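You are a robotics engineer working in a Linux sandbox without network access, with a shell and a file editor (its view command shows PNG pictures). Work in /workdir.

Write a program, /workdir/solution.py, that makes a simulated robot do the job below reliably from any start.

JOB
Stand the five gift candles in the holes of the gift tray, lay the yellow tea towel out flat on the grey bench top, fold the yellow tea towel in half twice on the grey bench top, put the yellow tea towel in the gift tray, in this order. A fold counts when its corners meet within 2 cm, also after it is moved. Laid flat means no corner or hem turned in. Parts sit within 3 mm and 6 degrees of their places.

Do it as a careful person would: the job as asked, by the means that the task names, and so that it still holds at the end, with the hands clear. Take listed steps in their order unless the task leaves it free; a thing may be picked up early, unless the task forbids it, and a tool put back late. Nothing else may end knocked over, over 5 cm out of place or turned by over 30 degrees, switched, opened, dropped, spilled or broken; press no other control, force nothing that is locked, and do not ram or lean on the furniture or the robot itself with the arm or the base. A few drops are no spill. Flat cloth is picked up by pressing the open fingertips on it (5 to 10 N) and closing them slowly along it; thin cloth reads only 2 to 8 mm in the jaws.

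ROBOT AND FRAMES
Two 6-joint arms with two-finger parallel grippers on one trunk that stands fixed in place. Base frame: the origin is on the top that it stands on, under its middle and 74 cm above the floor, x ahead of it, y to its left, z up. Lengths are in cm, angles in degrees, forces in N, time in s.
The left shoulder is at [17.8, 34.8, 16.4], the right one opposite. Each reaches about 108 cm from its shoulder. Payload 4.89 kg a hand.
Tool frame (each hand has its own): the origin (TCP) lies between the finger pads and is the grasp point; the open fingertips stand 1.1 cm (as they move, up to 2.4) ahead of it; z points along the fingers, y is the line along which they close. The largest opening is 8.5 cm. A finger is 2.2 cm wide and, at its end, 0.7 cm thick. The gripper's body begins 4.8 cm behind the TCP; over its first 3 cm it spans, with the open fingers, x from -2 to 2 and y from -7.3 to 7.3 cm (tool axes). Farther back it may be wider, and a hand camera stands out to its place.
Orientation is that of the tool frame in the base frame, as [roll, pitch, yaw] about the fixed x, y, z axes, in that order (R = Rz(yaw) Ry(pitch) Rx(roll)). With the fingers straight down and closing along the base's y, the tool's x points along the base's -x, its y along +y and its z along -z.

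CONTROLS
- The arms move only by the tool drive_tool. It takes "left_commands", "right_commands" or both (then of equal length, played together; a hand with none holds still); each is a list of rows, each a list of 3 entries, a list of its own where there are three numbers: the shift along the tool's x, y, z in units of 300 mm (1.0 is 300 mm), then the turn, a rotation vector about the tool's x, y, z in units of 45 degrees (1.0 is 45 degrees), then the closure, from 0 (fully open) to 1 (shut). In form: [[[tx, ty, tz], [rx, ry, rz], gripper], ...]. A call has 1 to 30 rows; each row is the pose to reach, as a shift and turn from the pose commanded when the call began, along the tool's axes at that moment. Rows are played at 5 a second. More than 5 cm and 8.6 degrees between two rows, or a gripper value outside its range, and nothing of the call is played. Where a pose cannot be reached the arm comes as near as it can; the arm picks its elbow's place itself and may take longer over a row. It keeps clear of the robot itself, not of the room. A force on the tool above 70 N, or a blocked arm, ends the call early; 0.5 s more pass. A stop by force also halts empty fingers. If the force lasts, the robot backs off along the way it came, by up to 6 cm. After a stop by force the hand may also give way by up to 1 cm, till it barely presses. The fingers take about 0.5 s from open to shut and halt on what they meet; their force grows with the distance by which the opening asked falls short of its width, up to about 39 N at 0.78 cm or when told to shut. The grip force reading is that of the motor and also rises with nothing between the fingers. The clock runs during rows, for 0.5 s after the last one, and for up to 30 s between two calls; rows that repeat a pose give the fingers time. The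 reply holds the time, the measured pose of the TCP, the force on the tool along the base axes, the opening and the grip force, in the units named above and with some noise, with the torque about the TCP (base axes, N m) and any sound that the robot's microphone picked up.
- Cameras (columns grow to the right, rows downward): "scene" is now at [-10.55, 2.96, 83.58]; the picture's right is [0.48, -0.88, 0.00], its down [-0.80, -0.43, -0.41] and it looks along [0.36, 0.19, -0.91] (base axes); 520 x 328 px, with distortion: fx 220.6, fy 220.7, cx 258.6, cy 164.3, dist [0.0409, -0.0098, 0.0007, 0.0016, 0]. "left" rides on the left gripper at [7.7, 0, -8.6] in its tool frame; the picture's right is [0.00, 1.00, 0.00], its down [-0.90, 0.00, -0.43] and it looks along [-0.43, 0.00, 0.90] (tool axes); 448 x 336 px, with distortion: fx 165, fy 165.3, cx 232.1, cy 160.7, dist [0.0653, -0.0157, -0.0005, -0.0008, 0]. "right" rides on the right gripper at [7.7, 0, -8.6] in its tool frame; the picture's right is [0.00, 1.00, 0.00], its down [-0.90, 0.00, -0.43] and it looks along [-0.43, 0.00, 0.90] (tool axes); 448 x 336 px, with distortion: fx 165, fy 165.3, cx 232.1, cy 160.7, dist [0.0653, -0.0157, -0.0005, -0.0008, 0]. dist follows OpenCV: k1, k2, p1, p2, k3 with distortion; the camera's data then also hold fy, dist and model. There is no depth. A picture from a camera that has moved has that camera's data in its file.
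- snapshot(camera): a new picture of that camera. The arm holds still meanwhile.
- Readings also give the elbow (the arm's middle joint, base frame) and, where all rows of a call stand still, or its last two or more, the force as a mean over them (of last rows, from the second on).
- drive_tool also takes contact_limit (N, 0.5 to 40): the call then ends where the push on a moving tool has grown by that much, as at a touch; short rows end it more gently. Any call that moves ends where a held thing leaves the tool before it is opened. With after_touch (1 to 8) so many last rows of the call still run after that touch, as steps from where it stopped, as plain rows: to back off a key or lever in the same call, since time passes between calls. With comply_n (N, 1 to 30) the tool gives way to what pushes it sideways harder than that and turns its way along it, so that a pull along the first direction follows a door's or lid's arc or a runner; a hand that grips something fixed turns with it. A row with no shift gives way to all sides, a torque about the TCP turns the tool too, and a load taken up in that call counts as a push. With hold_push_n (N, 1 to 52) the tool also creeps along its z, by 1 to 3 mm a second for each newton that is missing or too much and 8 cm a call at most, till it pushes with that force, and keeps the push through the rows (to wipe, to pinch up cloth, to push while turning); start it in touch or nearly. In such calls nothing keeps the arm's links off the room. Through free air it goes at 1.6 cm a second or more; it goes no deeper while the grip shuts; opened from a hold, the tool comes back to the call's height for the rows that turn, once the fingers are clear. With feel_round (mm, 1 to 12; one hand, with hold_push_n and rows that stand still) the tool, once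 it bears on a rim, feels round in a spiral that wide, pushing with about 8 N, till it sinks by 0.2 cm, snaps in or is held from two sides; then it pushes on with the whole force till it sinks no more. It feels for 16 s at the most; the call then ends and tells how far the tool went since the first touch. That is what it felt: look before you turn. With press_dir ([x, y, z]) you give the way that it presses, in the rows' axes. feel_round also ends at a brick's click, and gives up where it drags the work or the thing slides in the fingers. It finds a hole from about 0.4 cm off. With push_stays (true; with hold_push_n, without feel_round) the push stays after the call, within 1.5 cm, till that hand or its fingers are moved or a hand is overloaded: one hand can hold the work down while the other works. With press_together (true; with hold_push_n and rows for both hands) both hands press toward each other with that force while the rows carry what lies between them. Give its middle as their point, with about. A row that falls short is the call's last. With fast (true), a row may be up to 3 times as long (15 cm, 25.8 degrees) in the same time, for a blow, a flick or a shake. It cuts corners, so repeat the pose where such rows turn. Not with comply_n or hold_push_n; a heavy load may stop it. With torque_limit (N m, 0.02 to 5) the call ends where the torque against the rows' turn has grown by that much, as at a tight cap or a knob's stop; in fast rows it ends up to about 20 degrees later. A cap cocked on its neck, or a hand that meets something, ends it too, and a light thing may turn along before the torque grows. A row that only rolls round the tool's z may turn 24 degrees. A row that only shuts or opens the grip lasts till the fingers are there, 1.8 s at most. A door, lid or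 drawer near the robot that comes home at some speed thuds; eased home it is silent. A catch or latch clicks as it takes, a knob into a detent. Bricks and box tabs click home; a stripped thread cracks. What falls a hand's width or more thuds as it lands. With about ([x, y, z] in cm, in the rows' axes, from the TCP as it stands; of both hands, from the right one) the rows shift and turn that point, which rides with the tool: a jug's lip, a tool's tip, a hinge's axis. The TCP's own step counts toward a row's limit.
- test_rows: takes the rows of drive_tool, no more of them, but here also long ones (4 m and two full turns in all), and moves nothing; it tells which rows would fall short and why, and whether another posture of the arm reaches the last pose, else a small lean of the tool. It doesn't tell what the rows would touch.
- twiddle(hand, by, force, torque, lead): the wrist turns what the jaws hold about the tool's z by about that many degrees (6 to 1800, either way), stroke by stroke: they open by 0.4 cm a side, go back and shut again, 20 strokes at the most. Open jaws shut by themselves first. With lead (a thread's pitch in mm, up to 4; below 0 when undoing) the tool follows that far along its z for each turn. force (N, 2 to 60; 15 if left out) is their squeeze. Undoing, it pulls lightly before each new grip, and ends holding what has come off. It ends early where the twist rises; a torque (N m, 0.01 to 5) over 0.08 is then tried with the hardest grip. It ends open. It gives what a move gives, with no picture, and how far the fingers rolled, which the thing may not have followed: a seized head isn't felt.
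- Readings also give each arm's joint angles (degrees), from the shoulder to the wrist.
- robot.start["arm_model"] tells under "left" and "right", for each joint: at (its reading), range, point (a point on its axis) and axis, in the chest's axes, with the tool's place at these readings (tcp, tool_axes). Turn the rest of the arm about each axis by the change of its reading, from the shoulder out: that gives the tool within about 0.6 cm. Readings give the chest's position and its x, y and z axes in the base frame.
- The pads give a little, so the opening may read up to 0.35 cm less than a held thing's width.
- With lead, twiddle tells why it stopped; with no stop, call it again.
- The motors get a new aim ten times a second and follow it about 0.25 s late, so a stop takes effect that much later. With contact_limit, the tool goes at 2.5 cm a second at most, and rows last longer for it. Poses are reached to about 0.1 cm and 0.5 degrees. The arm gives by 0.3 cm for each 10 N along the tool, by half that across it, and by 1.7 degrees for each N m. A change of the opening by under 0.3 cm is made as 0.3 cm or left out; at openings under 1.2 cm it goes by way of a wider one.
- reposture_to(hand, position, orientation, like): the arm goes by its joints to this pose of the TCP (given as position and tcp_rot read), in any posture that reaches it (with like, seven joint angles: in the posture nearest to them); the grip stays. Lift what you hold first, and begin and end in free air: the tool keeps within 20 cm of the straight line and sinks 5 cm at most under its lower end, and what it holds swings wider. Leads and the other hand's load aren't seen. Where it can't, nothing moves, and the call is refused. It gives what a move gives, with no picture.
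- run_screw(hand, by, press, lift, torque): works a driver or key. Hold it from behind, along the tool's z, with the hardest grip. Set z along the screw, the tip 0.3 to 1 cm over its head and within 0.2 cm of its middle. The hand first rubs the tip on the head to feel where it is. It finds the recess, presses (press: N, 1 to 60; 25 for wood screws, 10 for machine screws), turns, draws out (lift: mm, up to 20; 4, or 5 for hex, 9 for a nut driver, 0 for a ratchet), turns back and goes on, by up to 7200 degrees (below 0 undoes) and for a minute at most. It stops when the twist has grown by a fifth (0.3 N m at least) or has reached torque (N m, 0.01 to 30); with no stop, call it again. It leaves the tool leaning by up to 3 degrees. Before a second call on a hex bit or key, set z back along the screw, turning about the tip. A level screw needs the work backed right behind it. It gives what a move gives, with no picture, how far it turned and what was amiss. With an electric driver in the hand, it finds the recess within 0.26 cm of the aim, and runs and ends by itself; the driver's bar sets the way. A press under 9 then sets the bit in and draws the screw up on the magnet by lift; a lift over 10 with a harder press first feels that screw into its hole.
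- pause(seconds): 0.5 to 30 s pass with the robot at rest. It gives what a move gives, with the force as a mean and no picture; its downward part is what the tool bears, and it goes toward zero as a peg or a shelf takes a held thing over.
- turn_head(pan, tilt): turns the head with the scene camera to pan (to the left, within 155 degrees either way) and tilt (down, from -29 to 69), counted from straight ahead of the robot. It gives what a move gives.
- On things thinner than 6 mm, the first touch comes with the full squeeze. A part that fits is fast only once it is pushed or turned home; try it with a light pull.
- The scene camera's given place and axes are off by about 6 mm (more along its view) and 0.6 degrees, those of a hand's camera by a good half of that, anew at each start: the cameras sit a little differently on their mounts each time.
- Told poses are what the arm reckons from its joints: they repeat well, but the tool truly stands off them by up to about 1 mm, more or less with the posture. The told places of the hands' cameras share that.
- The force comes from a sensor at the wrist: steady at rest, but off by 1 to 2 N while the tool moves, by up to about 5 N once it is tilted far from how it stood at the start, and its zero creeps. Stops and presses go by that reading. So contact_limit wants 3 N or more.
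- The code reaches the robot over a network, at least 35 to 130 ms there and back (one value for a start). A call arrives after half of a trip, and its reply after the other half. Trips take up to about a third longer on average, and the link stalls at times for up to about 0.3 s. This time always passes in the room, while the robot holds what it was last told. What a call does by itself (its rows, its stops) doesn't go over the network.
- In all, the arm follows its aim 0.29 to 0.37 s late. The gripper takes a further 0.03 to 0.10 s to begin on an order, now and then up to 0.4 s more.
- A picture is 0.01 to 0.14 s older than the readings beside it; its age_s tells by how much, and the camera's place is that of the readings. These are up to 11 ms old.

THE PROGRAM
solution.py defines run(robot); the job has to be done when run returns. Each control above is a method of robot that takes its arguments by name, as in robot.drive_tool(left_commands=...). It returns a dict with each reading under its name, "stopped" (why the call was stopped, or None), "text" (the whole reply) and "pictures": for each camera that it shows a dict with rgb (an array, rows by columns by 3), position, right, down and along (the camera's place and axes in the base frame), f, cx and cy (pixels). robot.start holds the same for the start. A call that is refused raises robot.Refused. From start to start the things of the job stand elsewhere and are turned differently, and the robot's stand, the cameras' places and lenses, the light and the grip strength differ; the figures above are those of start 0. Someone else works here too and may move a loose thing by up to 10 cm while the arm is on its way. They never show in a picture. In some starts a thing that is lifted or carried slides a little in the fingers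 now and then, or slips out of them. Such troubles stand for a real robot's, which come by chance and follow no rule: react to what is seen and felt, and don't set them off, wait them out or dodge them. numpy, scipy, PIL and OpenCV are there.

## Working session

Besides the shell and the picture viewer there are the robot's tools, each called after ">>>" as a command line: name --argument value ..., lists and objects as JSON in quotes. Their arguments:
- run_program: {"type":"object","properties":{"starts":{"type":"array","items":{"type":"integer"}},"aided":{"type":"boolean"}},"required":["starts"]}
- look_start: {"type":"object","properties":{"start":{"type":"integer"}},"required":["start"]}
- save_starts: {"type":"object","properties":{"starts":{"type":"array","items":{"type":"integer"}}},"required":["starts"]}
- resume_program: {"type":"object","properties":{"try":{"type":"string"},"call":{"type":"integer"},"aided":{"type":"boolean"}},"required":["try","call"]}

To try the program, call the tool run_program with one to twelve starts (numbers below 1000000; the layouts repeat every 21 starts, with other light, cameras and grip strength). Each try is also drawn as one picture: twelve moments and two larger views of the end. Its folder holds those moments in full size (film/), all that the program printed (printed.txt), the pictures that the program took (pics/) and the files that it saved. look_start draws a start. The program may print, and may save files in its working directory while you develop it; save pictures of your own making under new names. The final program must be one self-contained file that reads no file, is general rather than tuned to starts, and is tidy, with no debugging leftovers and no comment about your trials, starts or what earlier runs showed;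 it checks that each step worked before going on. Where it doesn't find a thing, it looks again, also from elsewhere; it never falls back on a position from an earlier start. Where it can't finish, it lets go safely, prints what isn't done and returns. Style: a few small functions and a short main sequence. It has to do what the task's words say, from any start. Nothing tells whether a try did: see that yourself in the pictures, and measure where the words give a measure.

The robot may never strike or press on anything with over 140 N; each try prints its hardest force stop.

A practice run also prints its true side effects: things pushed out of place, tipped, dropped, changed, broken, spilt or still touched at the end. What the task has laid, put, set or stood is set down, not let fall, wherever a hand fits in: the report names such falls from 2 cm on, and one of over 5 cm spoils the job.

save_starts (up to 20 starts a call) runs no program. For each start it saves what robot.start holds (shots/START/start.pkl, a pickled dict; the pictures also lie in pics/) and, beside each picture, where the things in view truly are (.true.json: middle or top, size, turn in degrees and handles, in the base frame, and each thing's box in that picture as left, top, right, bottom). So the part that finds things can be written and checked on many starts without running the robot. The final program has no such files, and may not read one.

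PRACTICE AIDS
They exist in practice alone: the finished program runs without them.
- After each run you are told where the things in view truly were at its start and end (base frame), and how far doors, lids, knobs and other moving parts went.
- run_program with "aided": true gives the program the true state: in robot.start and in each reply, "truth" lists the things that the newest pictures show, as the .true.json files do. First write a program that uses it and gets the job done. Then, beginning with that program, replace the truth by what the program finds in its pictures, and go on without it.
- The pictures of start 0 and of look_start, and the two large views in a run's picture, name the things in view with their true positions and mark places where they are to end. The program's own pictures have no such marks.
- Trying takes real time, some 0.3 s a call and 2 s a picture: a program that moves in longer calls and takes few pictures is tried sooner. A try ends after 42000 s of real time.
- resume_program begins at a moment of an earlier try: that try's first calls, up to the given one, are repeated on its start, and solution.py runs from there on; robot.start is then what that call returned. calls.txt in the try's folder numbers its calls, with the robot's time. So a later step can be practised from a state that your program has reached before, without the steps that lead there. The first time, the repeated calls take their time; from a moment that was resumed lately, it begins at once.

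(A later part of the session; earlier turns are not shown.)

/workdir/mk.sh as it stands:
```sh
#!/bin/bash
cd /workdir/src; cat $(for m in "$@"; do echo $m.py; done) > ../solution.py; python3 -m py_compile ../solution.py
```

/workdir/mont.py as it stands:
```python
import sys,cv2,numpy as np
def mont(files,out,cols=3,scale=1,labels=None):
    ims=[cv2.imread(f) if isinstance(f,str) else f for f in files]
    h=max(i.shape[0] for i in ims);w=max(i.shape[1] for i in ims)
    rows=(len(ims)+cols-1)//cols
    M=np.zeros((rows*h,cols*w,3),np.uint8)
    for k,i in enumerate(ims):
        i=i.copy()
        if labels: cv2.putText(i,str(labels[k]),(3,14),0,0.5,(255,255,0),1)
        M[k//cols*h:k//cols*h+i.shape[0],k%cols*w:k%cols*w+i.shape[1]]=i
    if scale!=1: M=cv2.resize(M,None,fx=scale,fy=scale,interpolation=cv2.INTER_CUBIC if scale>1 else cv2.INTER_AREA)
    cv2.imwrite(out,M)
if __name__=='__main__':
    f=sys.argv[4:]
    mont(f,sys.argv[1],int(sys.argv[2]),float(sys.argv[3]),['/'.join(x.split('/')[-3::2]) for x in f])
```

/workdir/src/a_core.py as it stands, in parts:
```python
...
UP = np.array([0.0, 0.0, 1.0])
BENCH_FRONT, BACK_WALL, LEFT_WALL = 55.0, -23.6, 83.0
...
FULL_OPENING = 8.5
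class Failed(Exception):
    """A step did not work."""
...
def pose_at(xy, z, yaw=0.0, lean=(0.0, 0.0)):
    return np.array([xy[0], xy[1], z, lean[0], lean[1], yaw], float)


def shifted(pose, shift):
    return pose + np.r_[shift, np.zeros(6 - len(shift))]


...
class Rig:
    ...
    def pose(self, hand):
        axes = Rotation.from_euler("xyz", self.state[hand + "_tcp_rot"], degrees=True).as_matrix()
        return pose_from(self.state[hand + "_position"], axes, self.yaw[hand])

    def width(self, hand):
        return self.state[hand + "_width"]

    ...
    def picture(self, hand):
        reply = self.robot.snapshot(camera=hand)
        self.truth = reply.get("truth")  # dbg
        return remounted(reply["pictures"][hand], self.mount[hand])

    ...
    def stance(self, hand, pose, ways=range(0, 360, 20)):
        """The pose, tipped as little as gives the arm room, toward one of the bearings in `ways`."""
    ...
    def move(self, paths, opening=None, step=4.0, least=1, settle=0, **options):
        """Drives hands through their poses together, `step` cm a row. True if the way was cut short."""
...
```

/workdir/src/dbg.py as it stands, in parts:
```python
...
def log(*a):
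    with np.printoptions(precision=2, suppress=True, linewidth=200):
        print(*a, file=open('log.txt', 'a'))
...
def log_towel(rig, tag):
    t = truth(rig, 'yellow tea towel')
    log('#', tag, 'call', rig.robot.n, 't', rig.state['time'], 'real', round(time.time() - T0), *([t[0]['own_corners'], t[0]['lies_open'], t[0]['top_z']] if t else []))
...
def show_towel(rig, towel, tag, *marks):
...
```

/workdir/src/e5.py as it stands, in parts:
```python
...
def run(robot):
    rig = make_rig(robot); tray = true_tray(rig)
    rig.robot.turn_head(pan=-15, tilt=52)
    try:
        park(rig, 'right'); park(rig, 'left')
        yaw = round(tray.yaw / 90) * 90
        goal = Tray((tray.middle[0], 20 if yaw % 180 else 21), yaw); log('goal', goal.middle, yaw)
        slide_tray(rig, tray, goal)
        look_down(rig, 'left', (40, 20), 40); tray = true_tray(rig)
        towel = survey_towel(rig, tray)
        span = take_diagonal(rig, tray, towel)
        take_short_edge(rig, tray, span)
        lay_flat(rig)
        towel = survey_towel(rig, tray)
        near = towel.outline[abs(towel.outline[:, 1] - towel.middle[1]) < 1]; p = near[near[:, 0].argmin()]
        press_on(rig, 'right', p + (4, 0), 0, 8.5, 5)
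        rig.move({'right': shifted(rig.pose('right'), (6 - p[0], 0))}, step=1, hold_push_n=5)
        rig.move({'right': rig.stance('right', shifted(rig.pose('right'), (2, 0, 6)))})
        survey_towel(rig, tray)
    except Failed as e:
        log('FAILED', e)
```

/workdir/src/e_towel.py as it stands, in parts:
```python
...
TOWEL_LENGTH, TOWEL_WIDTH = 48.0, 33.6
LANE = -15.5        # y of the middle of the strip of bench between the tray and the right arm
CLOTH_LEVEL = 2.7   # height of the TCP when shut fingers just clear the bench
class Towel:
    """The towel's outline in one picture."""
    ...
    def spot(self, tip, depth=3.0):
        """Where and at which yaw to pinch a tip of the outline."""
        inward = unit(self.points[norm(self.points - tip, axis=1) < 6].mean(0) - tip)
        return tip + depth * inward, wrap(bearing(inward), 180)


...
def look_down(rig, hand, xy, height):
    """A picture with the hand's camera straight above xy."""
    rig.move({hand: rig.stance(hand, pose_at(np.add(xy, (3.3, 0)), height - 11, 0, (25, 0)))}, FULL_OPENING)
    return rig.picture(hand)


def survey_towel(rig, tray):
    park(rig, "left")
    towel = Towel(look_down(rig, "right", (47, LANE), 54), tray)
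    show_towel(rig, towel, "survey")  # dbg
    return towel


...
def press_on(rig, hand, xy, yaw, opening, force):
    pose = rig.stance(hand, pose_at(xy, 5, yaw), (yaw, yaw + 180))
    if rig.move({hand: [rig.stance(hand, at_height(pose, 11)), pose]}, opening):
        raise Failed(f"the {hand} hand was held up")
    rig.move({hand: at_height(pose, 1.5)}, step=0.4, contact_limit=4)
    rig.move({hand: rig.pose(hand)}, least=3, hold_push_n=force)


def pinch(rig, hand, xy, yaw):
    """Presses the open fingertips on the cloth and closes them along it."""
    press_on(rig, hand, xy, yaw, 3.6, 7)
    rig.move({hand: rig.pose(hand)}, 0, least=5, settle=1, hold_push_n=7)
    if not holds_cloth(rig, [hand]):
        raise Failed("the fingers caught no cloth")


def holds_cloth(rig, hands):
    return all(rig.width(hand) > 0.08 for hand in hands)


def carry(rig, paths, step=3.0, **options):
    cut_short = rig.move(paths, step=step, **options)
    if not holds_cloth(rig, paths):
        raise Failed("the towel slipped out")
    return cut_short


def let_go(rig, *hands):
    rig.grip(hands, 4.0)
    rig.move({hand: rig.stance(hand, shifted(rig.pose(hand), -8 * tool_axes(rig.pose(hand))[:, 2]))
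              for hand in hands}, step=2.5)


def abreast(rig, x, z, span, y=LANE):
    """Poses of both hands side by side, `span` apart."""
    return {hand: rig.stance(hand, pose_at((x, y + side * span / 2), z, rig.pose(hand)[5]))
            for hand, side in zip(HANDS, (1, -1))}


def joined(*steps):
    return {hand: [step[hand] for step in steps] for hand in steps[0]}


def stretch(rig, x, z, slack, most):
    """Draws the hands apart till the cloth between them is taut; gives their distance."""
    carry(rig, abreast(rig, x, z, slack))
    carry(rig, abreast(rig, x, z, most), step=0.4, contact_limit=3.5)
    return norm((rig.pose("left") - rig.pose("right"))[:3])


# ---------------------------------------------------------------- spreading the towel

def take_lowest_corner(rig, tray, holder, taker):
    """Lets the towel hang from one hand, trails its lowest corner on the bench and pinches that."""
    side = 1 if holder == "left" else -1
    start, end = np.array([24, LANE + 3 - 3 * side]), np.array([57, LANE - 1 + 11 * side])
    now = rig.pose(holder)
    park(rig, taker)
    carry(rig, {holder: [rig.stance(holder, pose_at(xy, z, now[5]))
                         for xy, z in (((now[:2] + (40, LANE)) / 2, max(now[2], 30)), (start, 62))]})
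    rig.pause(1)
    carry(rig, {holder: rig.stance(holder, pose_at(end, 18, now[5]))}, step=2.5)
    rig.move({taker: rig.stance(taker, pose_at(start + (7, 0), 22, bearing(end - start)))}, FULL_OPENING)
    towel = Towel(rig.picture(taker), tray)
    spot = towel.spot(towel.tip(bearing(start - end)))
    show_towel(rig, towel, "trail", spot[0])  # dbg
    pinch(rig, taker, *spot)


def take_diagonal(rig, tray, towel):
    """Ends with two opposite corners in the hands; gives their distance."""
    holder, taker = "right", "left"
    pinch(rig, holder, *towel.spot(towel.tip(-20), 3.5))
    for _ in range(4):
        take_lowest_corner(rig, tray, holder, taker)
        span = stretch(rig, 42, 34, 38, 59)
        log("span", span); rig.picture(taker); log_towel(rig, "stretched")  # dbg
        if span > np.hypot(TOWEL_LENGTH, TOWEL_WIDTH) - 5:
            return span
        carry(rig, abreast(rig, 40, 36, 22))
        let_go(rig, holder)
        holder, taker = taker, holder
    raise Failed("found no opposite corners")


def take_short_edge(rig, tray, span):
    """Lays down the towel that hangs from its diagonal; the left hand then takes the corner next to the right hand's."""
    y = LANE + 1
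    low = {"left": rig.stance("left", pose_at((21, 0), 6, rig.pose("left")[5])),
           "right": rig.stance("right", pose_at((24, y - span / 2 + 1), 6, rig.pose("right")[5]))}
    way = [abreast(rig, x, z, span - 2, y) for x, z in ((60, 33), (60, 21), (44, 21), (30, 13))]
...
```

>>> run_program --starts '[0,4,11,20]' --aided true

```text
start 0: the program ran to its end; ended at 124 s after 53 calls; force stops 0; side effects: none; picture: runs/009_start0/film.png
truly, at the start (base frame, cm): gift tray middle [33.3, 18.9, 1.5], turned 99.0 degrees; gift candle middle [47.7, 43.4, 3.5], turned -168.0 degrees; gift candle middle [39.5, 46.7, 3.5], turned 89.0 degrees; gift candle middle [18.2, 48.7, 3.5], turned 90.0 degrees; gift candle middle [29.9, 45.8, 3.5], turned -149.0 degrees; gift candle middle [20.6, 40.1, 2.6], turned 84.0 degrees; yellow tea towel middle [34.6, -14.5, 1.9], its own corners [[24.3, -20.6, 0.1], [30.4, -13.4, 0.1], [32.1, -1.0, 4.6], [46.0, -18.6, 0.1]], 22% lying open; grey bench top top [15.7, -10.4, 0.0], turned -90.0 degrees; gift tray top [33.8, 16.0, 0.5], turned 99.0 degrees; green t-shirt middle [15.7, 69.3, 3.6], its own corners (two of the hem, then the upper outer ends) [[23.6, 69.0, 0.3], [16.1, 67.1, 0.2], [13.8, 79.3, 0.1], [21.6, 62.2, 0.3]], the middle of its top edge [6.3, 74.6, 0.2], 18% lying open; candle board middle [32.7, 46.9, 0.5], turned 89.0 degrees; tealight pack middle [49.2, -46.8, 1.0], turned 93.0 degrees; birthday candle pack middle [41.4, -46.8, 0.9], turned 93.0 degrees; matchbox middle [33.8, -46.8, 0.8], turned 93.0 degrees
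truly, at the end (base frame, cm): gift tray middle [33.3, 19.6, 1.5], turned 91.0 degrees; gift candle middle [47.7, 43.4, 3.5], turned -168.0 degrees; gift candle middle [39.5, 46.7, 3.5], turned 89.0 degrees; gift candle middle [18.2, 48.7, 3.5], turned 90.0 degrees; gift candle middle [29.9, 45.8, 3.5], turned -149.0 degrees; gift candle middle [20.6, 40.1, 2.6], turned 84.0 degrees; yellow tea towel middle [26.9, -8.1, 2.0], its own corners [[27.1, -14.5, 0.1], [26.2, -2.3, 0.1], [26.5, -11.8, 0.5], [30.9, -2.5, 6.2]], 17% lying open; grey bench top top [15.7, -10.4, 0.0], turned -90.0 degrees; gift tray top [33.3, 16.7, 0.5], turned 91.0 degrees; candle board middle [32.7, 46.9, 0.5], turned 89.0 degrees
truly, parts that move: green mailer right inner wall turns from 90 (shut) to 0 (open) degrees: 0 at the start, 0 to 0 on the way, 0 at the end; green mailer right wall top turns from 90 (shut) to 0 (open) degrees: 0 at the start, 0 to 0 on the way, 0 at the end; green mailer right front ear turns from 90 (shut) to 0 (open) degrees: -0 at the start, -0 to -0 on the way, -0 at the end; green mailer right outer wall turns from 90 (shut) to 0 (open) degrees: -0 at the start, -0 to -0 on the way, -0 at the end

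start 4: the program ran to its end; ended at 40 s after 19 calls; force stops 0; side effects: none; picture: runs/009_start4/film.png
truly, at the start (base frame, cm): gift tray middle [29.8, 16.3, 1.5], turned 108.0 degrees; gift candle middle [51.3, 45.2, 3.5], turned 55.0 degrees; gift candle middle [42.9, 42.2, 3.5], turned -175.0 degrees; gift candle middle [36.4, 41.1, 3.5], turned -144.0 degrees; gift candle middle [29.9, 46.4, 3.5], turned 134.0 degrees; gift candle middle [22.0, 44.2, 3.5], turned 89.0 degrees; yellow tea towel middle [30.9, -11.1, 2.0], its own corners [[19.2, -15.7, 0.1], [25.7, -9.3, 0.1], [27.1, -4.6, 0.1], [49.3, -16.7, 0.1]], 25% lying open; grey bench top top [15.7, -10.4, 0.0], turned -90.0 degrees; gift tray top [30.7, 13.6, 0.5], turned 108.0 degrees; tealight pack middle [49.2, -46.8, 1.0], turned 93.0 degrees; birthday candle pack middle [41.4, -46.8, 0.9], turned 93.0 degrees; matchbox middle [33.8, -46.8, 0.8], turned 93.0 degrees; candle board middle [35.6, 43.9, 0.5], turned 89.0 degrees
truly, at the end (base frame, cm): gift tray middle [29.7, 19.4, 1.5], turned 92.0 degrees; gift candle middle [51.3, 45.2, 3.5], turned 55.0 degrees; gift candle middle [42.9, 42.2, 3.5], turned -175.0 degrees; gift candle middle [36.4, 41.1, 3.5], turned -144.0 degrees; gift candle middle [29.9, 46.4, 3.5], turned 134.0 degrees; gift candle middle [22.0, 44.2, 3.5], turned 89.0 degrees; yellow tea towel middle [24.4, -9.5, 23.6], its own corners [[13.5, -10.0, 8.0], [24.8, -14.6, 0.2], [24.2, -11.3, 21.8], [26.4, -11.5, 53.0]], 13% lying open; grey bench top top [15.7, -10.4, 0.0], turned -90.0 degrees; gift tray top [29.8, 16.5, 0.5], turned 92.0 degrees; candle board middle [35.6, 43.9, 0.5], turned 89.0 degrees
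truly, parts that move: green mailer right inner wall turns from 90 (shut) to 0 (open) degrees: 0 at the start, 0 to 0 on the way, 0 at the end; green mailer right wall top turns from 90 (shut) to 0 (open) degrees: 0 at the start, 0 to 0 on the way, 0 at the end; green mailer right front ear turns from 90 (shut) to 0 (open) degrees: -0 at the start, -0 to -0 on the way, -0 at the end; green mailer right outer wall turns from 90 (shut) to 0 (open) degrees: -0 at the start, -0 to -0 on the way, -0 at the end

start 11: the program ran to its end; ended at 64 s after 27 calls; force stops 0; side effects: gs towel is still touched; picture: runs/009_start11/film.png
truly, at the start (base frame, cm): gift tray middle [35.2, 17.5, 1.5], turned 10.0 degrees; gift candle middle [48.9, 43.3, 3.5], turned 82.0 degrees; gift candle middle [42.2, 44.2, 3.5], turned 82.0 degrees; gift candle middle [35.4, 45.2, 3.5], turned 82.0 degrees; gift candle middle [28.7, 46.2, 3.5], turned 82.0 degrees; gift candle middle [20.3, 48.5, 3.5], turned -130.0 degrees; yellow tea towel middle [39.7, -8.3, 2.2], its own corners [[28.4, -13.7, 0.1], [34.9, -6.3, 0.1], [38.4, -4.2, 3.4], [53.6, -9.2, 0.1]], 20% lying open; grey bench top top [15.7, -10.4, 0.0], turned -90.0 degrees; gift tray top [32.3, 17.0, 0.5], turned 10.0 degrees; green t-shirt middle [15.7, 69.3, 3.6], its own corners (two of the hem, then the upper outer ends) [[23.6, 69.0, 0.3], [16.1, 67.1, 0.2], [13.8, 79.3, 0.1], [21.6, 62.2, 0.3]], the middle of its top edge [6.3, 74.6, 0.2], 18% lying open; candle board middle [35.4, 45.2, 0.5], turned 82.0 degrees; tealight pack middle [49.2, -46.8, 1.0], turned 93.0 degrees; birthday candle pack middle [41.4, -46.8, 0.9], turned 93.0 degrees
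truly, at the end (base frame, cm): gift tray middle [34.9, 21.0, 1.5], turned 0.0 degrees; yellow tea towel middle [49.5, -23.0, 3.8], its own corners [[42.8, -16.5, 0.2], [34.9, -9.1, 1.2], [45.2, -26.2, 0.7], [60.0, -26.3, 10.0]], 27% lying open; grey bench top top [15.7, -10.4, 0.0], turned -90.0 degrees; gift tray top [32.0, 20.9, 0.5], turned 0.0 degrees; tealight pack middle [49.2, -46.8, 1.0], turned 93.0 degrees; birthday candle pack middle [41.4, -46.8, 0.9], turned 93.0 degrees; matchbox middle [33.8, -46.8, 0.8], turned 93.0 degrees; green mailer right inner wall middle [39.5, -58.6, 0.2], turned to 0.0 degrees (shut 90.0, open 0.0); green mailer right wall top middle [39.5, -62.1, 0.2], turned to 0.0 degrees (shut 90.0, open 0.0); green mailer right front ear middle [48.6, -66.7, 0.2], turned to -0.0 degrees (shut 90.0, open 0.0)
truly, parts that move: green mailer right inner wall turns from 90 (shut) to 0 (open) degrees: 0 at the start, 0 to 0 on the way, 0 at the end; green mailer right wall top turns from 90 (shut) to 0 (open) degrees: 0 at the start, 0 to 0 on the way, 0 at the end; green mailer right front ear turns from 90 (shut) to 0 (open) degrees: -0 at the start, -0 to -0 on the way, -0 at the end

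start 20: the program ran to its end; ended at 140 s after 60 calls; force stops 0; side effects: gs towel is still touched; picture: runs/009_start20/film.png
truly, at the start (base frame, cm): gift tray middle [33.9, 19.5, 1.5], turned 89.0 degrees; gift candle middle [49.5, 41.2, 3.5], turned -18.0 degrees; gift candle middle [43.3, 43.6, 3.5], turned 87.0 degrees; gift candle middle [35.3, 42.5, 3.5], turned 65.0 degrees; gift candle middle [29.7, 44.3, 3.5], turned 87.0 degrees; gift candle middle [22.4, 47.4, 3.5], turned 67.0 degrees; yellow tea towel middle [36.1, -8.5, 2.0], its own corners [[25.9, -15.3, 0.1], [31.3, -8.0, 0.1], [31.0, -2.6, 0.1], [52.8, -13.3, 0.1]], 24% lying open; grey bench top top [15.7, -10.4, 0.0], turned -90.0 degrees; gift tray top [33.8, 16.6, 0.5], turned 89.0 degrees; green t-shirt middle [15.7, 69.3, 3.6], its own corners (two of the hem, then the upper outer ends) [[23.6, 69.0, 0.3], [16.1, 67.1, 0.2], [13.8, 79.3, 0.1], [21.6, 62.2, 0.3]], the middle of its top edge [6.3, 74.6, 0.2], 18% lying open; candle board middle [36.5, 44.0, 0.5], turned 87.0 degrees
truly, at the end (base frame, cm): gift tray middle [33.9, 19.9, 1.5], turned 90.0 degrees; gift candle middle [49.5, 41.2, 3.5], turned -18.0 degrees; gift candle middle [43.3, 43.6, 3.5], turned 87.0 degrees; gift candle middle [35.3, 42.5, 3.5], turned 65.0 degrees; gift candle middle [29.7, 44.3, 3.5], turned 87.0 degrees; gift candle middle [22.4, 47.4, 3.5], turned 67.0 degrees; yellow tea towel middle [44.7, 5.2, 18.2], its own corners [[39.2, 4.3, 31.6], [37.9, 8.6, 4.3], [40.5, 5.5, 29.5], [41.3, 3.9, 1.0]], 10% lying open; grey bench top top [15.7, -10.4, 0.0], turned -90.0 degrees; gift tray top [33.9, 17.0, 0.5], turned 90.0 degrees; birthday candle pack middle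 [41.4, -46.8, 0.9], turned 93.0 degrees; tealight pack middle [49.2, -46.8, 1.0], turned 93.0 degrees; matchbox middle [33.8, -46.8, 0.8], turned 93.0 degrees; green mailer right inner wall middle [39.5, -58.6, 0.2], turned to 0.0 degrees (shut 90.0, open 0.0); green mailer right wall top middle [39.5, -62.1, 0.2], turned to 0.0 degrees (shut 90.0, open 0.0)
truly, parts that move: green mailer right back ear turns from 90 (shut) to 0 (open) degrees: 0 at the start, 0 to 0 on the way, 0 at the end; green mailer right lid wing turns from 90 (shut) to 0 (open) degrees: 0 at the start, 0 to 0 on the way, 0 at the end; green mailer right inner wall turns from 90 (shut) to 0 (open) degrees: 0 at the start, 0 to 0 on the way, 0 at the end; green mailer right wall top turns from 90 (shut) to 0 (open) degrees: 0 at the start, 0 to 0 on the way, 0 at the end; green mailer right front ear turns from 90 (shut) to 0 (open) degrees: -0 at the start, -0 to -0 on the way, -0 at the end; green mailer right outer wall turns from 90 (shut) to 0 (open) degrees: -0 at the start, -0 to -0 on the way, -0 at the end
```

```bash
cd /workdir; for s in 0 4 11 20; do echo == $s; grep -v "^   \. \|^   ! " runs/009_start$s/log.txt | cut -c1-200; tail -5 runs/009_start$s/log.txt | cut -c1-160; done; python3 mont.py v/a.png 5 1 runs/009_start*/d00*.png
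```

```text
== 0
tray [33.3, 18.9, 1.5] 99.0
goal [33.3 20. ] 90
torque [-0.26, -0.06, 0.34]
tray [33.3, 19.6, 1.5] 91.0
# survey call 13 t 24.6 real 19 [[24.3, -20.6, 0.1], [30.4, -13.4, 0.1], [32.1, -1.0, 4.6], [46.0, -18.6, 0.1]] 0.22 6.2
  area 351
# trail call 23 t 55.2 real 126 [[40.6, -26.6, 0.1], [30.5, -9.7, 0.1], [50.1, -16.5, 0.1], [59.7, -26.7, 19.4]] 0.24 19.4
  area 410 [ 30.5  -13.97]
span 40.1604394896271
# stretched call 30 t 73.1 real 207 [[40.4, -8.3, 14.3], [43.8, 6.1, 28.3], [44.2, -25.9, 4.1], [44.6, -35.0, 35.4]] 0.18 35.4
# trail call 39 t 93.7 real 282 [[53.2, -10.5, 4.0], [58.7, -3.2, 13.0], [43.7, -8.4, 0.1], [35.4, -17.7, 0.1]] 0.2 17.2
  area 251 [ 36.82 -15.18]
span 51.26040577287698
# stretched call 46 t 110.4 real 346 [[40.5, 0.2, 12.4], [43.5, 11.3, 28.1], [46.4, -21.6, 7.3], [41.0, -42.1, 28.8]] 0.18 33.6
   !! stopped in row 1 (right hand): the held thing left the tool; the commanded pose is now the measured one
FAILED the towel slipped out
   . 50 t=118.0 left [46.16 23.92 21.9   0.1   0.2  -0.2 ] F [0.2, -0.5, 0.3] w 4.08 0.0
   . 51 t=121.4 right [23.93 -9.58 62.03 -0.2  -0.22 47.8 ] F [-0.1, -0.3, -1.1] w 0.12 37.9
   . 53 t=123.8 right [ 25.01 -10.18  60.63   0.01  -0.28  47.8 ] F [-0.3, -0.1, -0.2] w 0.0 28.9
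   !! stopped in row 1 (right hand): the held thing left the tool; the commanded pose is now the measured one
FAILED the towel slipped out
== 4
tray [29.8, 16.3, 1.5] 108.0
goal [29.8 20. ] 90
torque [-0.02, -0.02, 0.33]
tray [29.7, 19.4, 1.5] 92.0
# survey call 13 t 23.7 real 19 [[19.2, -15.7, 0.1], [25.7, -9.3, 0.1], [27.1, -4.6, 0.1], [49.3, -16.7, 0.1]] 0.25 7.1
  area 409
FAILED the towel slipped out
   . 16 t=30.6 right [ 45.92 -15.     2.47  -0.01  -0.22 -28.9 ] F [-1.9, -1.0, 8.0] w 3.6 1.2
   . 17 t=33.0 right [ 45.93 -15.05   2.6   -0.23  -0.21 -28.8 ] F [-0.5, 0.0, 4.3] w 0.17 19.1
   . 18 t=34.2 left [46.04 23.99 21.99 -0.1  -0.2   0.  ] F [-0.2, -0.1, 0.2] w 8.52 0.1
   . 19 t=39.6 right [ 24.11  -9.13  61.74   0.18   0.13 -28.8 ] F [-0.3, -0.1, -0.3] w 0.0 8.0
FAILED the towel slipped out
== 11
tray [35.2, 17.5, 1.5] 10.0
goal [35.2 21. ] 0
torque [0.12, -0.24, 0.17]
tray [34.9, 21.0, 1.5] 0.0
# survey call 13 t 24.6 real 21 [[28.4, -13.7, 0.1], [34.9, -6.3, 0.1], [38.5, -4.1, 3.4], [53.6, -9.2, 0.1]] 0.2 7.5
  area 309
# trail call 23 t 55.9 real 134 [[43.0, -16.5, 0.1], [35.0, -9.3, 0.1], [45.2, -26.1, 0.7], [60.0, -26.3, 9.9]] 0.28 17.2
  area 446 [ 36.95 -11.69]
FAILED the fingers caught no cloth
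   . 25 t=60.5 left [ 37.02 -11.75   2.45  -0.07   0.21 -44.3 ] F [-0.6, 0.0, 1.6] w 3.63 0.1
   ! stopped in row 9 (left hand): the force on the too
   . 26 t=61.9 left [ 37.02 -11.75   2.42  -0.14   0.28 -44.3 ] F [-1.6, 1.3, 6.9] w 3.67 0.6
   . 27 t=64.1 left [ 37.   -11.76   2.54  -0.08   0.35 -44.3 ] F [0.7, 0.7, 7.0] w 0.0 26.3
FAILED the fingers caught no cloth
== 20
tray [33.9, 19.5, 1.5] 89.0
   !! margin left -0.7 [29.09 75.85 25.51  1.16 -6.57  0.  ]
goal [33.9 20. ] 90
torque [-0.05, 0.03, -0.06]
tray [33.9, 19.9, 1.5] 90.0
# survey call 13 t 25.8 real 18 [[25.9, -15.3, 0.1], [31.3, -8.0, 0.1], [31.0, -2.6, 0.1], [52.8, -13.3, 0.1]] 0.24 7.6
  area 392
# trail call 23 t 52.1 real 81 [[35.0, -22.3, 0.1], [20.3, -5.4, 0.1], [45.9, -29.2, 0.1], [59.7, -29.8, 17.6]] 0.4 17.6
  area 691 [21.68 -8.34]
span 52.47018772598398
# stretched call 30 t 70.3 real 138 [[40.4, -2.2, 11.2], [43.2, 8.0, 27.1], [44.9, -23.7, 6.7], [44.8, -43.8, 33.1]] 0.14 33.5
# trail call 39 t 91.1 real 197 [[47.9, -10.0, 0.3], [57.8, -7.3, 10.8], [39.2, -6.5, 0.1], [33.5, -24.2, 0.4]] 0.2 17.6
  area 276 [ 36.29 -23.38]
span 47.21103472706355
# stretched call 46 t 105.8 real 245 [[40.4, -5.8, 12.0], [42.4, 5.3, 27.2], [45.7, -23.8, 4.2], [41.1, -44.1, 25.3]] 0.17 33.6
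# trail call 55 t 127.5 real 314 [[38.1, -14.8, 1.3], [41.2, -18.0, 0.1], [38.7, -21.7, 3.3], [56.7, -32.4, 9.5]] 0.2 16.6
  area 264 [ 40.9 -15.9]
   !! stopped in row 13 (right hand): the held thing left the tool; the commanded pose is now the measured one
FAILED the towel slipped out
   . 59 t=136.8 left [ 40.93 -15.91   2.87  -0.27  -0.09 -25.7 ] F [-1.0, 1.2, 7.9] w 0.29 21.4
   . 60 t=140.0 left [ 42.09   3.53  33.79   0.18   0.14 -25.7 ] F [0.1, 1.1, 0.1] w 0.29 22.0
   . 60 t=140.0 right [ 41.96 -34.5   34.07  -0.29  -0.08  15.9 ] F [-0.3, 0.0, -0.3] w 0.0 17.7
   !! stopped in row 13 (right hand): the held thing left the tool; the commanded pose is now the measured one
FAILED the towel slipped out
```

View /workdir/v/a.png

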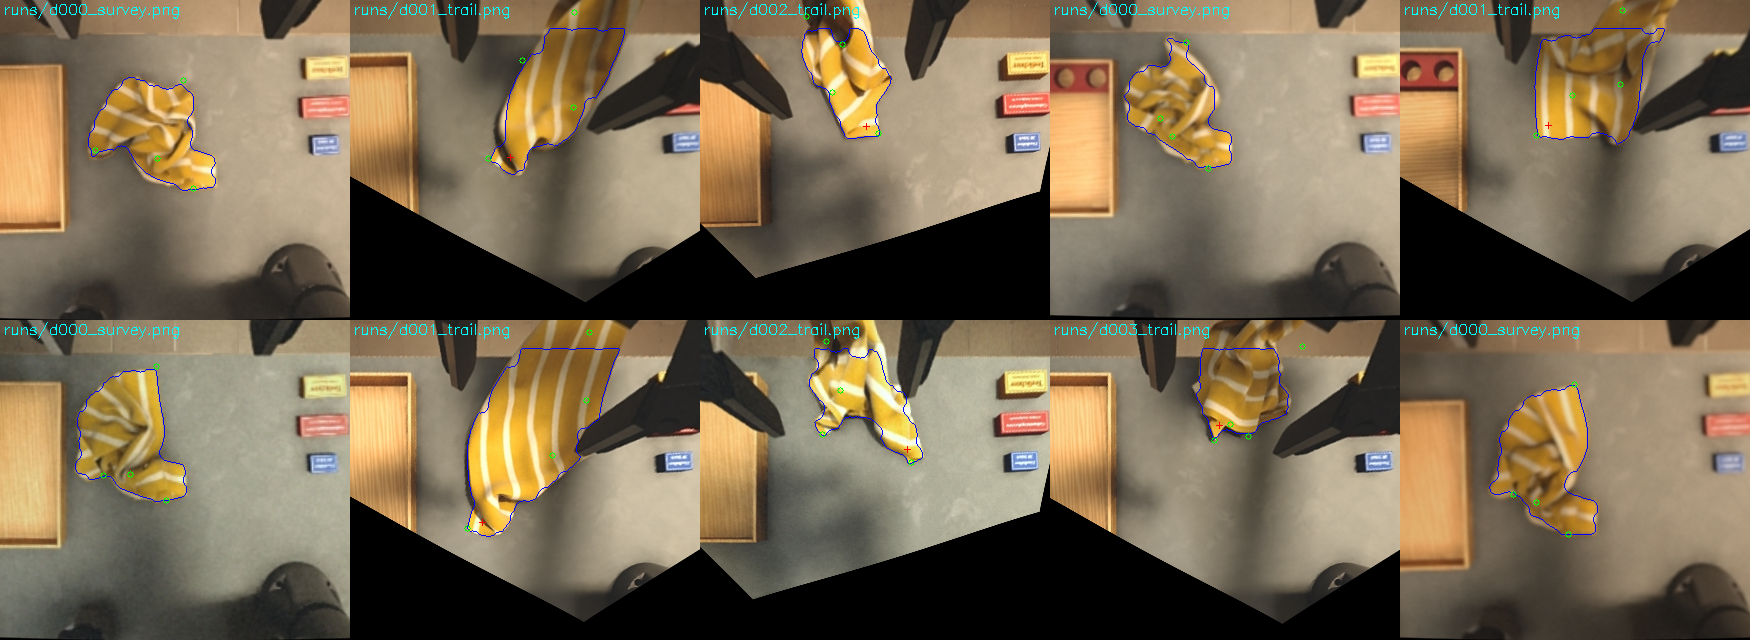

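```bash
cd /workdir && for s in 0 20; do echo == $s; grep "^   \. " runs/009_start$s/log.txt | sed -n '12,200p' | awk '{h=$4; gsub(/[][,]/," "); print $2,$3,substr(h,1,1),$5,$6,$7,"Fz",$(NF-3),"w",$(NF-1),$NF}' | paste - - | column -t; done; cat runs/009_start4/printed.txt | tail -3
```

```text
== 0
== 20bash: column: command not found
bash: column: command not found
```

View /workdir/runs/009_start20/film.png

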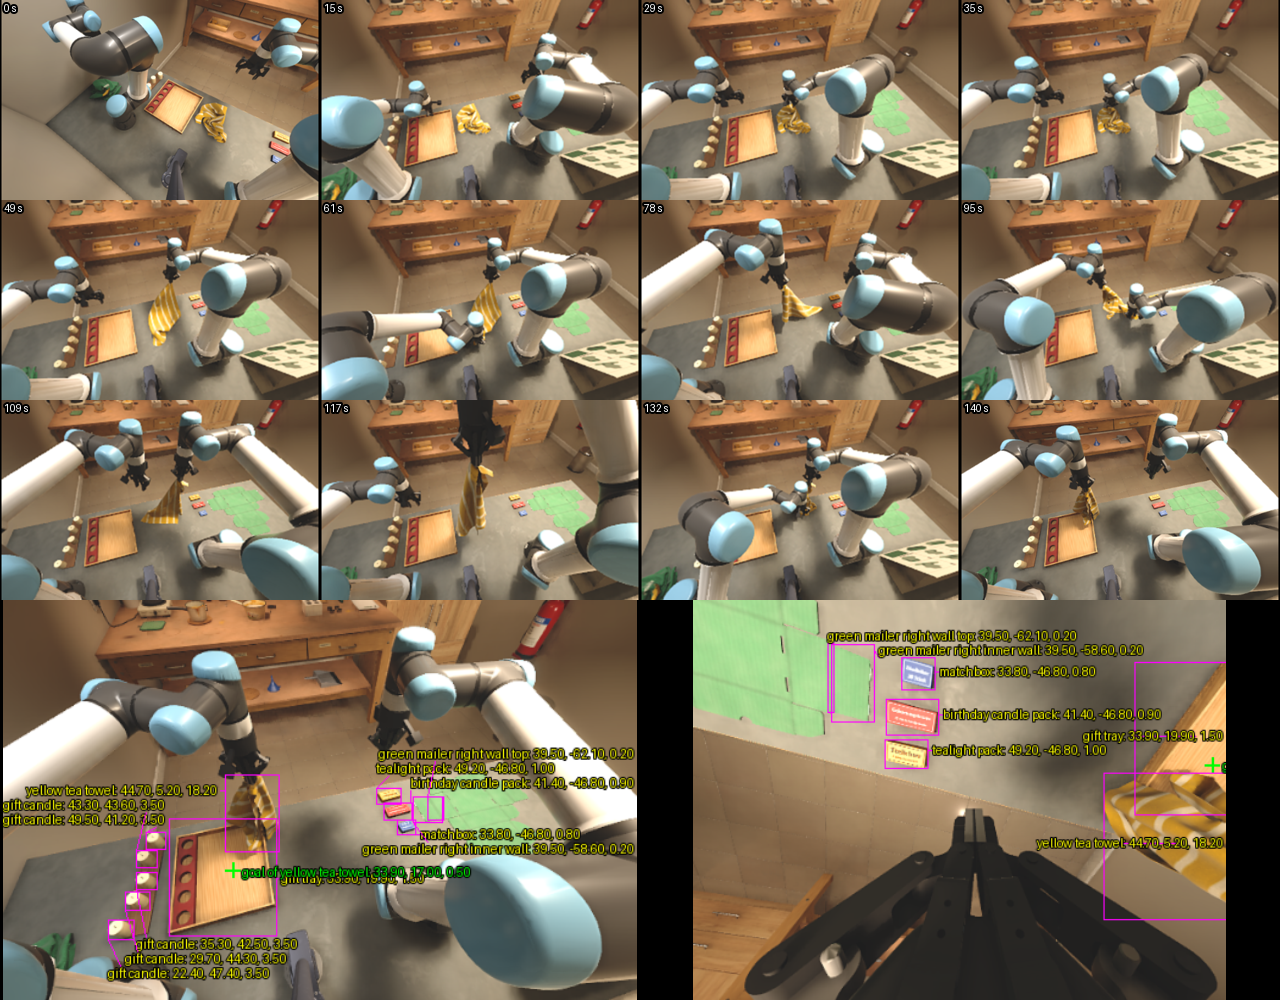

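```bash
cd /workdir; cat > lg.py <<'E'
import sys,re
f=sys.argv[1]; a=int(sys.argv[2]) if len(sys.argv)>2 else 0; b=int(sys.argv[3]) if len(sys.argv)>3 else 9999
n=0
for l in open(f'runs/{f}/log.txt'):
    m=re.match(r'   \. (\d+) t=(\S+) (\w+) \[(.*?)\] F \[(.*?)\] w (\S+) (\S+)',l)
    if m:
        n=int(m[1]); p=[float(x) for x in m[4].split()]
        l=f"{n} {float(m[2]):.0f}s {m[3][0]} {p[0]:.1f},{p[1]:.1f},{p[2]:.2f} {p[3]:.0f},{p[4]:.0f},{p[5]:.0f} F{m[5].replace(' ','')} w{m[6]} {m[7]}\n"
    if a<=n<=b and not l.startswith('   ! '): print(l[:220].strip())
E
python3 lg.py 009_start0 15 | grep -v "^#\|area"; echo; python3 lg.py 009_start20 15 | grep -v "^#\|area"
```

```text
15 30s r 42.0,-16.6,2.66 0,-0,-25 F-0.2,-0.3,2.3 w3.6 0.5
16 32s r 42.0,-16.6,2.61 0,-0,-25 F-1.9,-0.8,8.5 w3.64 0.4
17 39s r 42.0,-16.6,2.82 -0,0,-25 F0.8,-1.1,5.7 w0.36 13.9
18 40s l 46.0,24.0,22.00 0,-0,-0 F0.2,-0.3,0.4 w8.52 0.0
19 45s r 24.1,-9.8,61.82 0,-0,-25 F-0.8,-0.3,-0.7 w0.32 12.8
21 52s r 57.1,-27.4,18.03 -0,-0,-25 F-0.4,-0.1,-0.2 w0.32 11.5
22 55s l 31.1,-9.6,21.95 -0,0,-28 F0.7,0.5,0.3 w8.52 0.0
24 57s l 30.6,-13.9,5.00 0,-0,-15 F0.0,-0.6,0.7 w3.64 0.1
25 60s l 30.6,-13.9,2.52 0,0,-15 F0.1,0.8,2.1 w3.64 0.8
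26 61s l 30.6,-14.0,2.48 0,0,-15 F-1.1,1.1,7.8 w3.68 0.7
27 68s l 30.6,-14.0,2.65 -0,0,-15 F0.2,1.2,7.1 w0.8 5.9
28 71s l 42.0,3.5,33.78 0,0,-15 F-0.7,-2.5,-0.9 w0.36 38.3
28 71s r 42.0,-34.5,34.01 -0,-0,-25 F0.0,2.5,-1.1 w0.32 12.5
29 73s l 41.9,4.5,33.81 0,0,-15 F-0.3,-4.4,-0.2 w0.4 38.7
29 73s r 42.0,-35.6,33.98 -0,-0,-25 F0.1,4.4,-1.1 w0.32 12.7
span 40.1604394896271
31 75s l 40.2,-4.5,35.90 -0,-0,-15 F0.4,0.1,-0.7 w0.36 37.8
31 75s r 40.0,-26.6,35.96 0,0,-25 F0.1,-0.3,-1.0 w0.32 12.3
32 76s r 40.0,-26.5,36.03 0,0,-25 F-0.3,-0.8,-0.6 w4.0 0.0
33 78s r 40.0,-26.5,44.01 0,0,-25 F-0.6,0.0,-1.1 w4.0 0.1
34 80s r 46.1,-52.0,22.00 0,-0,0 F-0.4,0.3,-0.6 w4.0 0.0
35 84s l 24.1,-15.5,62.05 -10,17,-15 F0.5,0.4,-0.1 w0.36 38.1
37 91s l 56.9,-5.6,17.83 -0,0,-15 F0.0,0.5,0.2 w0.36 37.6
38 94s r 31.0,-15.5,22.00 -0,0,17 F-0.5,-0.1,-0.8 w8.48 0.1
40 96s r 36.8,-15.2,5.01 0,0,48 F-1.1,0.0,-0.5 w3.6 0.0
41 98s r 36.9,-15.2,2.50 -0,-0,48 F-0.8,0.1,1.2 w3.6 0.3
42 100s r 36.9,-15.2,2.47 -0,-0,48 F-2.1,-0.6,7.9 w3.6 0.6
43 102s r 36.9,-15.2,2.58 -0,-0,48 F-0.1,0.3,1.4 w0.12 38.6
44 106s l 42.0,3.5,33.96 -0,0,-15 F0.2,-0.4,-0.2 w0.36 37.3
44 106s r 42.0,-34.4,33.83 -0,0,48 F-0.6,0.6,-1.0 w0.12 39.2
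45 110s l 41.9,10.2,34.06 -0,0,-15 F0.2,-2.7,0.1 w0.36 38.1
45 110s r 42.0,-41.0,33.86 -0,0,48 F-0.6,3.0,-0.9 w0.12 38.9
span 51.26040577287698
47 112s l 40.1,-4.5,35.82 0,-1,-15 F0.0,0.3,-0.3 w0.36 38.0
47 112s r 40.0,-26.6,36.04 0,0,48 F-1.0,-0.2,-0.7 w0.12 39.0
48 114s l 40.1,-4.5,35.82 0,-1,-15 F0.2,0.6,-0.1 w4.08 0.1
49 115s l 40.1,-4.5,43.89 0,-1,-15 F0.2,0.0,-0.6 w4.08 0.1
50 118s l 46.2,23.9,21.90 0,0,-0 F0.2,-0.5,0.3 w4.08 0.0
51 121s r 23.9,-9.6,62.03 -0,-0,48 F-0.1,-0.3,-1.1 w0.12 37.9
53 124s r 25.0,-10.2,60.63 0,-0,48 F-0.3,-0.1,-0.2 w0.0 28.9
!! stopped in row 1 (right hand): the held thing left the tool; the commanded pose is now the measured one
FAILED the towel slipped out

15 31s r 49.3,-10.6,2.47 0,-0,-37 F-0.1,-0.1,1.2 w3.6 0.3
16 33s r 49.4,-10.6,2.45 0,-0,-37 F-1.3,-0.7,5.6 w3.6 0.4
17 35s r 49.4,-10.6,2.59 -0,-0,-37 F-1.6,-0.6,7.3 w0.24 13.5
18 36s l 46.0,24.0,22.03 0,0,-0 F0.1,0.3,0.7 w8.52 0.1
19 41s r 24.0,-9.2,61.81 0,-0,-37 F0.0,-0.7,-0.4 w0.24 13.5
21 49s r 57.1,-27.8,18.06 -0,0,-37 F-0.1,0.3,0.0 w0.24 13.9
22 52s l 31.1,-9.6,21.90 -0,0,-28 F0.0,0.7,0.3 w8.52 0.0
24 54s l 21.7,-8.2,5.00 -0,-0,-52 F0.4,0.0,-0.1 w3.65 0.1
25 57s l 21.7,-8.3,2.56 -0,-0,-52 F0.3,1.0,1.8 w3.65 0.3
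26 58s l 21.7,-8.3,2.51 0,0,-52 F-0.2,1.4,5.7 w3.65 0.5
27 61s l 21.7,-8.4,2.65 0,0,-52 F-1.6,-0.4,8.0 w0.24 17.4
28 66s l 41.9,3.4,33.83 -0,-0,-51 F-0.1,0.0,-0.3 w0.24 18.0
28 66s r 42.0,-34.5,33.96 -0,0,-37 F-0.3,0.0,-0.5 w0.24 13.1
29 70s l 41.9,10.7,33.96 -0,-0,-52 F0.5,-2.3,-0.5 w0.24 18.1
29 70s r 42.0,-41.8,33.97 -0,-0,-37 F0.2,2.7,-0.6 w0.24 13.1
span 52.47018772598398
31 72s l 40.0,-4.5,35.98 0,-0,-51 F0.2,0.9,-0.3 w0.24 17.3
31 72s r 39.9,-26.5,36.05 -0,0,-37 F0.2,-0.1,-0.3 w0.24 13.2
32 74s r 40.0,-26.5,36.02 0,0,-37 F0.5,-0.3,-0.3 w4.03 0.0
33 75s r 39.9,-26.5,43.97 -0,-0,-37 F0.3,-0.2,-0.6 w4.03 0.1
34 78s r 45.9,-52.0,22.01 0,-0,-0 F-0.5,0.3,0.1 w4.03 0.1
35 81s l 24.1,-15.5,62.09 -10,18,-51 F0.7,0.8,-0.2 w0.24 18.1
37 88s l 57.0,-5.4,18.04 -0,-0,-52 F-0.3,-0.2,-0.1 w0.24 17.6
38 91s r 31.0,-15.5,22.17 0,-0,17 F0.1,0.0,-0.3 w8.52 0.0
40 93s r 36.2,-23.4,5.05 -0,-0,16 F-0.1,0.2,0.2 w3.6 0.1
41 95s r 36.4,-23.4,3.49 -0,-0,16 F-0.4,0.0,-0.4 w3.6 0.1
42 96s r 36.4,-23.3,2.83 -0,-0,16 F0.4,0.2,0.9 w3.6 0.0
43 99s r 36.5,-23.4,2.78 -0,0,16 F2.2,0.1,8.5 w0.65 12.4
44 102s l 42.0,3.5,33.98 -0,-0,-52 F0.1,0.0,-0.5 w0.24 18.0
44 102s r 42.0,-34.6,33.61 0,0,16 F-0.4,0.4,-0.4 w0.19 22.3
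45 106s l 41.9,8.1,34.02 0,0,-52 F-0.5,-2.8,0.1 w0.24 18.1
45 106s r 42.0,-39.1,33.71 0,-0,16 F-0.4,3.1,-0.6 w0.19 21.7
span 47.21103472706355
47 108s l 40.1,-4.5,35.92 0,-0,-52 F0.1,0.3,-0.4 w0.24 17.6
47 108s r 40.0,-26.5,36.08 0,0,16 F-0.1,-0.1,-0.6 w0.19 21.7
48 109s l 40.1,-4.5,35.92 -0,-0,-52 F0.2,0.3,0.2 w4.03 0.1
49 110s l 40.1,-4.5,43.97 -0,-0,-52 F0.2,0.6,-0.7 w4.03 0.1
50 114s l 45.9,24.1,22.05 -0,0,0 F0.0,0.0,0.5 w4.03 0.0
51 117s r 23.9,-9.5,61.93 -0,0,16 F0.3,0.1,-0.9 w0.19 21.7
53 124s r 57.0,-27.5,17.93 0,-0,16 F-0.5,0.6,-0.3 w0.19 22.0
54 128s l 31.0,-9.4,21.89 0,-0,-29 F0.0,0.3,0.4 w8.52 0.0
56 130s l 40.9,-15.9,4.99 0,0,-26 F0.0,0.7,0.4 w3.6 0.1
57 132s l 40.9,-15.9,2.73 -0,-0,-26 F-0.1,0.4,2.6 w3.6 0.9
58 134s l 40.9,-15.9,2.70 -0,0,-26 F-0.4,0.9,7.4 w3.65 0.1
59 137s l 40.9,-15.9,2.87 -0,-0,-26 F-1.0,1.2,7.9 w0.29 21.4
60 140s l 42.1,3.5,33.79 0,0,-26 F0.1,1.1,0.1 w0.29 22.0
60 140s r 42.0,-34.5,34.07 -0,-0,16 F-0.3,0.0,-0.3 w0.0 17.7
!! stopped in row 13 (right hand): the held thing left the tool; the commanded pose is now the measured one
FAILED the towel slipped out
```

```bash
cd /workdir && python3 - <<'E'
s=open('src/e_towel.py').read()
a=s.index("def pinch(rig"); b=s.index("def holds_cloth")
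s=s[:a]+'''def pinch(rig, hand, xy, yaw, opening=5.5):
    """Presses the open fingertips on the cloth and closes them along it; True if they hold it."""
    press_on(rig, hand, xy, yaw, opening, 7)
    rig.move({hand: rig.pose(hand)}, 0, least=10, settle=1, hold_push_n=7)
    rig.move({hand: shifted(rig.pose(hand), 0.6 * UP)})
    log("pinch", hand, xy, round(yaw), opening, "->", rig.width(hand))  # dbg
    return holds_cloth(rig, [hand])


def pinch_tip(rig, hand, towel, tip):
    for depth, opening in ((3.6, 5.5), (4.6, 7.0)):
        if pinch(rig, hand, *towel.spot(tip, depth), opening):
            return
    raise Failed("the fingers caught no cloth")


'''+s[b:]
a=s.index("def stretch(rig")
s=s[:a]+'''# ---------------------------------------------------------------- spreading the towel

def span_of(rig):
    return norm((rig.pose("left") - rig.pose("right"))[:3])


def lay_out(rig):
    """Stretches the towel between the hands, lets it hang and draws it onto the bench over the front edge."""
    slack = min(span_of(rig), 22)
    carry(rig, joined(abreast(rig, 42, 20, slack), abreast(rig, 40, 50, slack)))
    carry(rig, abreast(rig, 40, 50, 58), step=0.5, contact_limit=3.5)
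    span = span_of(rig) - 2
    log("span", span); rig.robot.snapshot(camera="scene"); rig.picture("left"); log_towel(rig, "stretched")  # dbg
    y, end = max(LANE, span / 2 - 39), np.interp(span, (30, 44), (17, 23))
    way = ((62, 52), (62, 22), (48, 16), (32, 9), (end, CLOTH_LEVEL + 0.5 if span < 34 else 9))
    carry(rig, joined(*(abreast(rig, x, z, span, y) for x, z in way)), step=2.5)
    rig.picture("left"); log_towel(rig, "laid")  # dbg
    return span


def take_two_tips(rig, towel):
    spread = towel.area > 0.4 * TOWEL_LENGTH * TOWEL_WIDTH
    for bearings in ((30, -30), (60, -60), (90, -20), (90, -90), (135, -45))[0 if spread else 2:]:
        left, right = map(towel.tip, bearings)
        if norm(left - right) > 17:
            break
    show_towel(rig, towel, "tips", left, right)  # dbg
    pinch_tip(rig, "right", towel, right)
    pinch_tip(rig, "left", towel, left)


def set_down(rig, hand):
    now = rig.pose(hand)
    xy = now[0], np.clip(now[1], LANE - 20, LANE + 16)
    carry(rig, {hand: [rig.stance(hand, pose_at(xy, z, now[5])) for z in (now[2], CLOTH_LEVEL + 0.5)]})
    let_go(rig, hand)


def take_next_corner(rig, tray):
    """The left hand takes the corner that shares a short edge with the right hand's; True if there is one."""
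    towel = Towel(look_down(rig, "left", (50, LANE - 5), 36), tray)
    tip = towel.tip(-20)
    show_towel(rig, towel, "M", tip)  # dbg
    found = abs(norm(tip - rig.pose("right")[:2]) - TOWEL_WIDTH + 3) < 4
    if found:
        pinch_tip(rig, "left", towel, tip)
    return found


def pull_in(rig, towel):
    """Slides the towel away from the bench's front edge."""
    middle = towel.outline[abs(towel.outline[:, 1] - towel.middle[1]) < 1]
    near = middle[middle[:, 0].argmin()]
    press_on(rig, "right", near + (5, 0), 0, FULL_OPENING, 5)
    rig.move({"right": shifted(rig.pose("right"), (max(6 - near[0], -10), 0))}, step=1, hold_push_n=5)
    rig.move({"right": rig.stance("right", shifted(rig.pose("right"), (1, 0, 6)))})


def spread_towel(rig, tray):
    for _ in range(3):
        towel = survey_towel(rig, tray)
        if towel.tip(0)[0] > BENCH_FRONT + 0.5:
            pull_in(rig, towel)
            towel = survey_towel(rig, tray)
        if towel.area > 0.97 * TOWEL_LENGTH * TOWEL_WIDTH:
            return towel
        take_two_tips(rig, towel)
        span = lay_out(rig)
        set_down(rig, "left")
        if span > 40 and take_next_corner(rig, tray):
            lay_out(rig)
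            set_down(rig, "left")
        set_down(rig, "right")
    survey_towel(rig, tray)
'''
open('src/e_towel.py','w').write(s)
s=open('src/e5.py').read()
a=s.index("        towel = survey_towel"); b=s.index("    except Failed")
s=s[:a]+"        spread_towel(rig, tray)\n"+s[b:]
open('src/e5.py','w').write(s)
E
./mk.sh a_core dbg b_vision tray_stub e_towel e5
```

```text
(no output)
```

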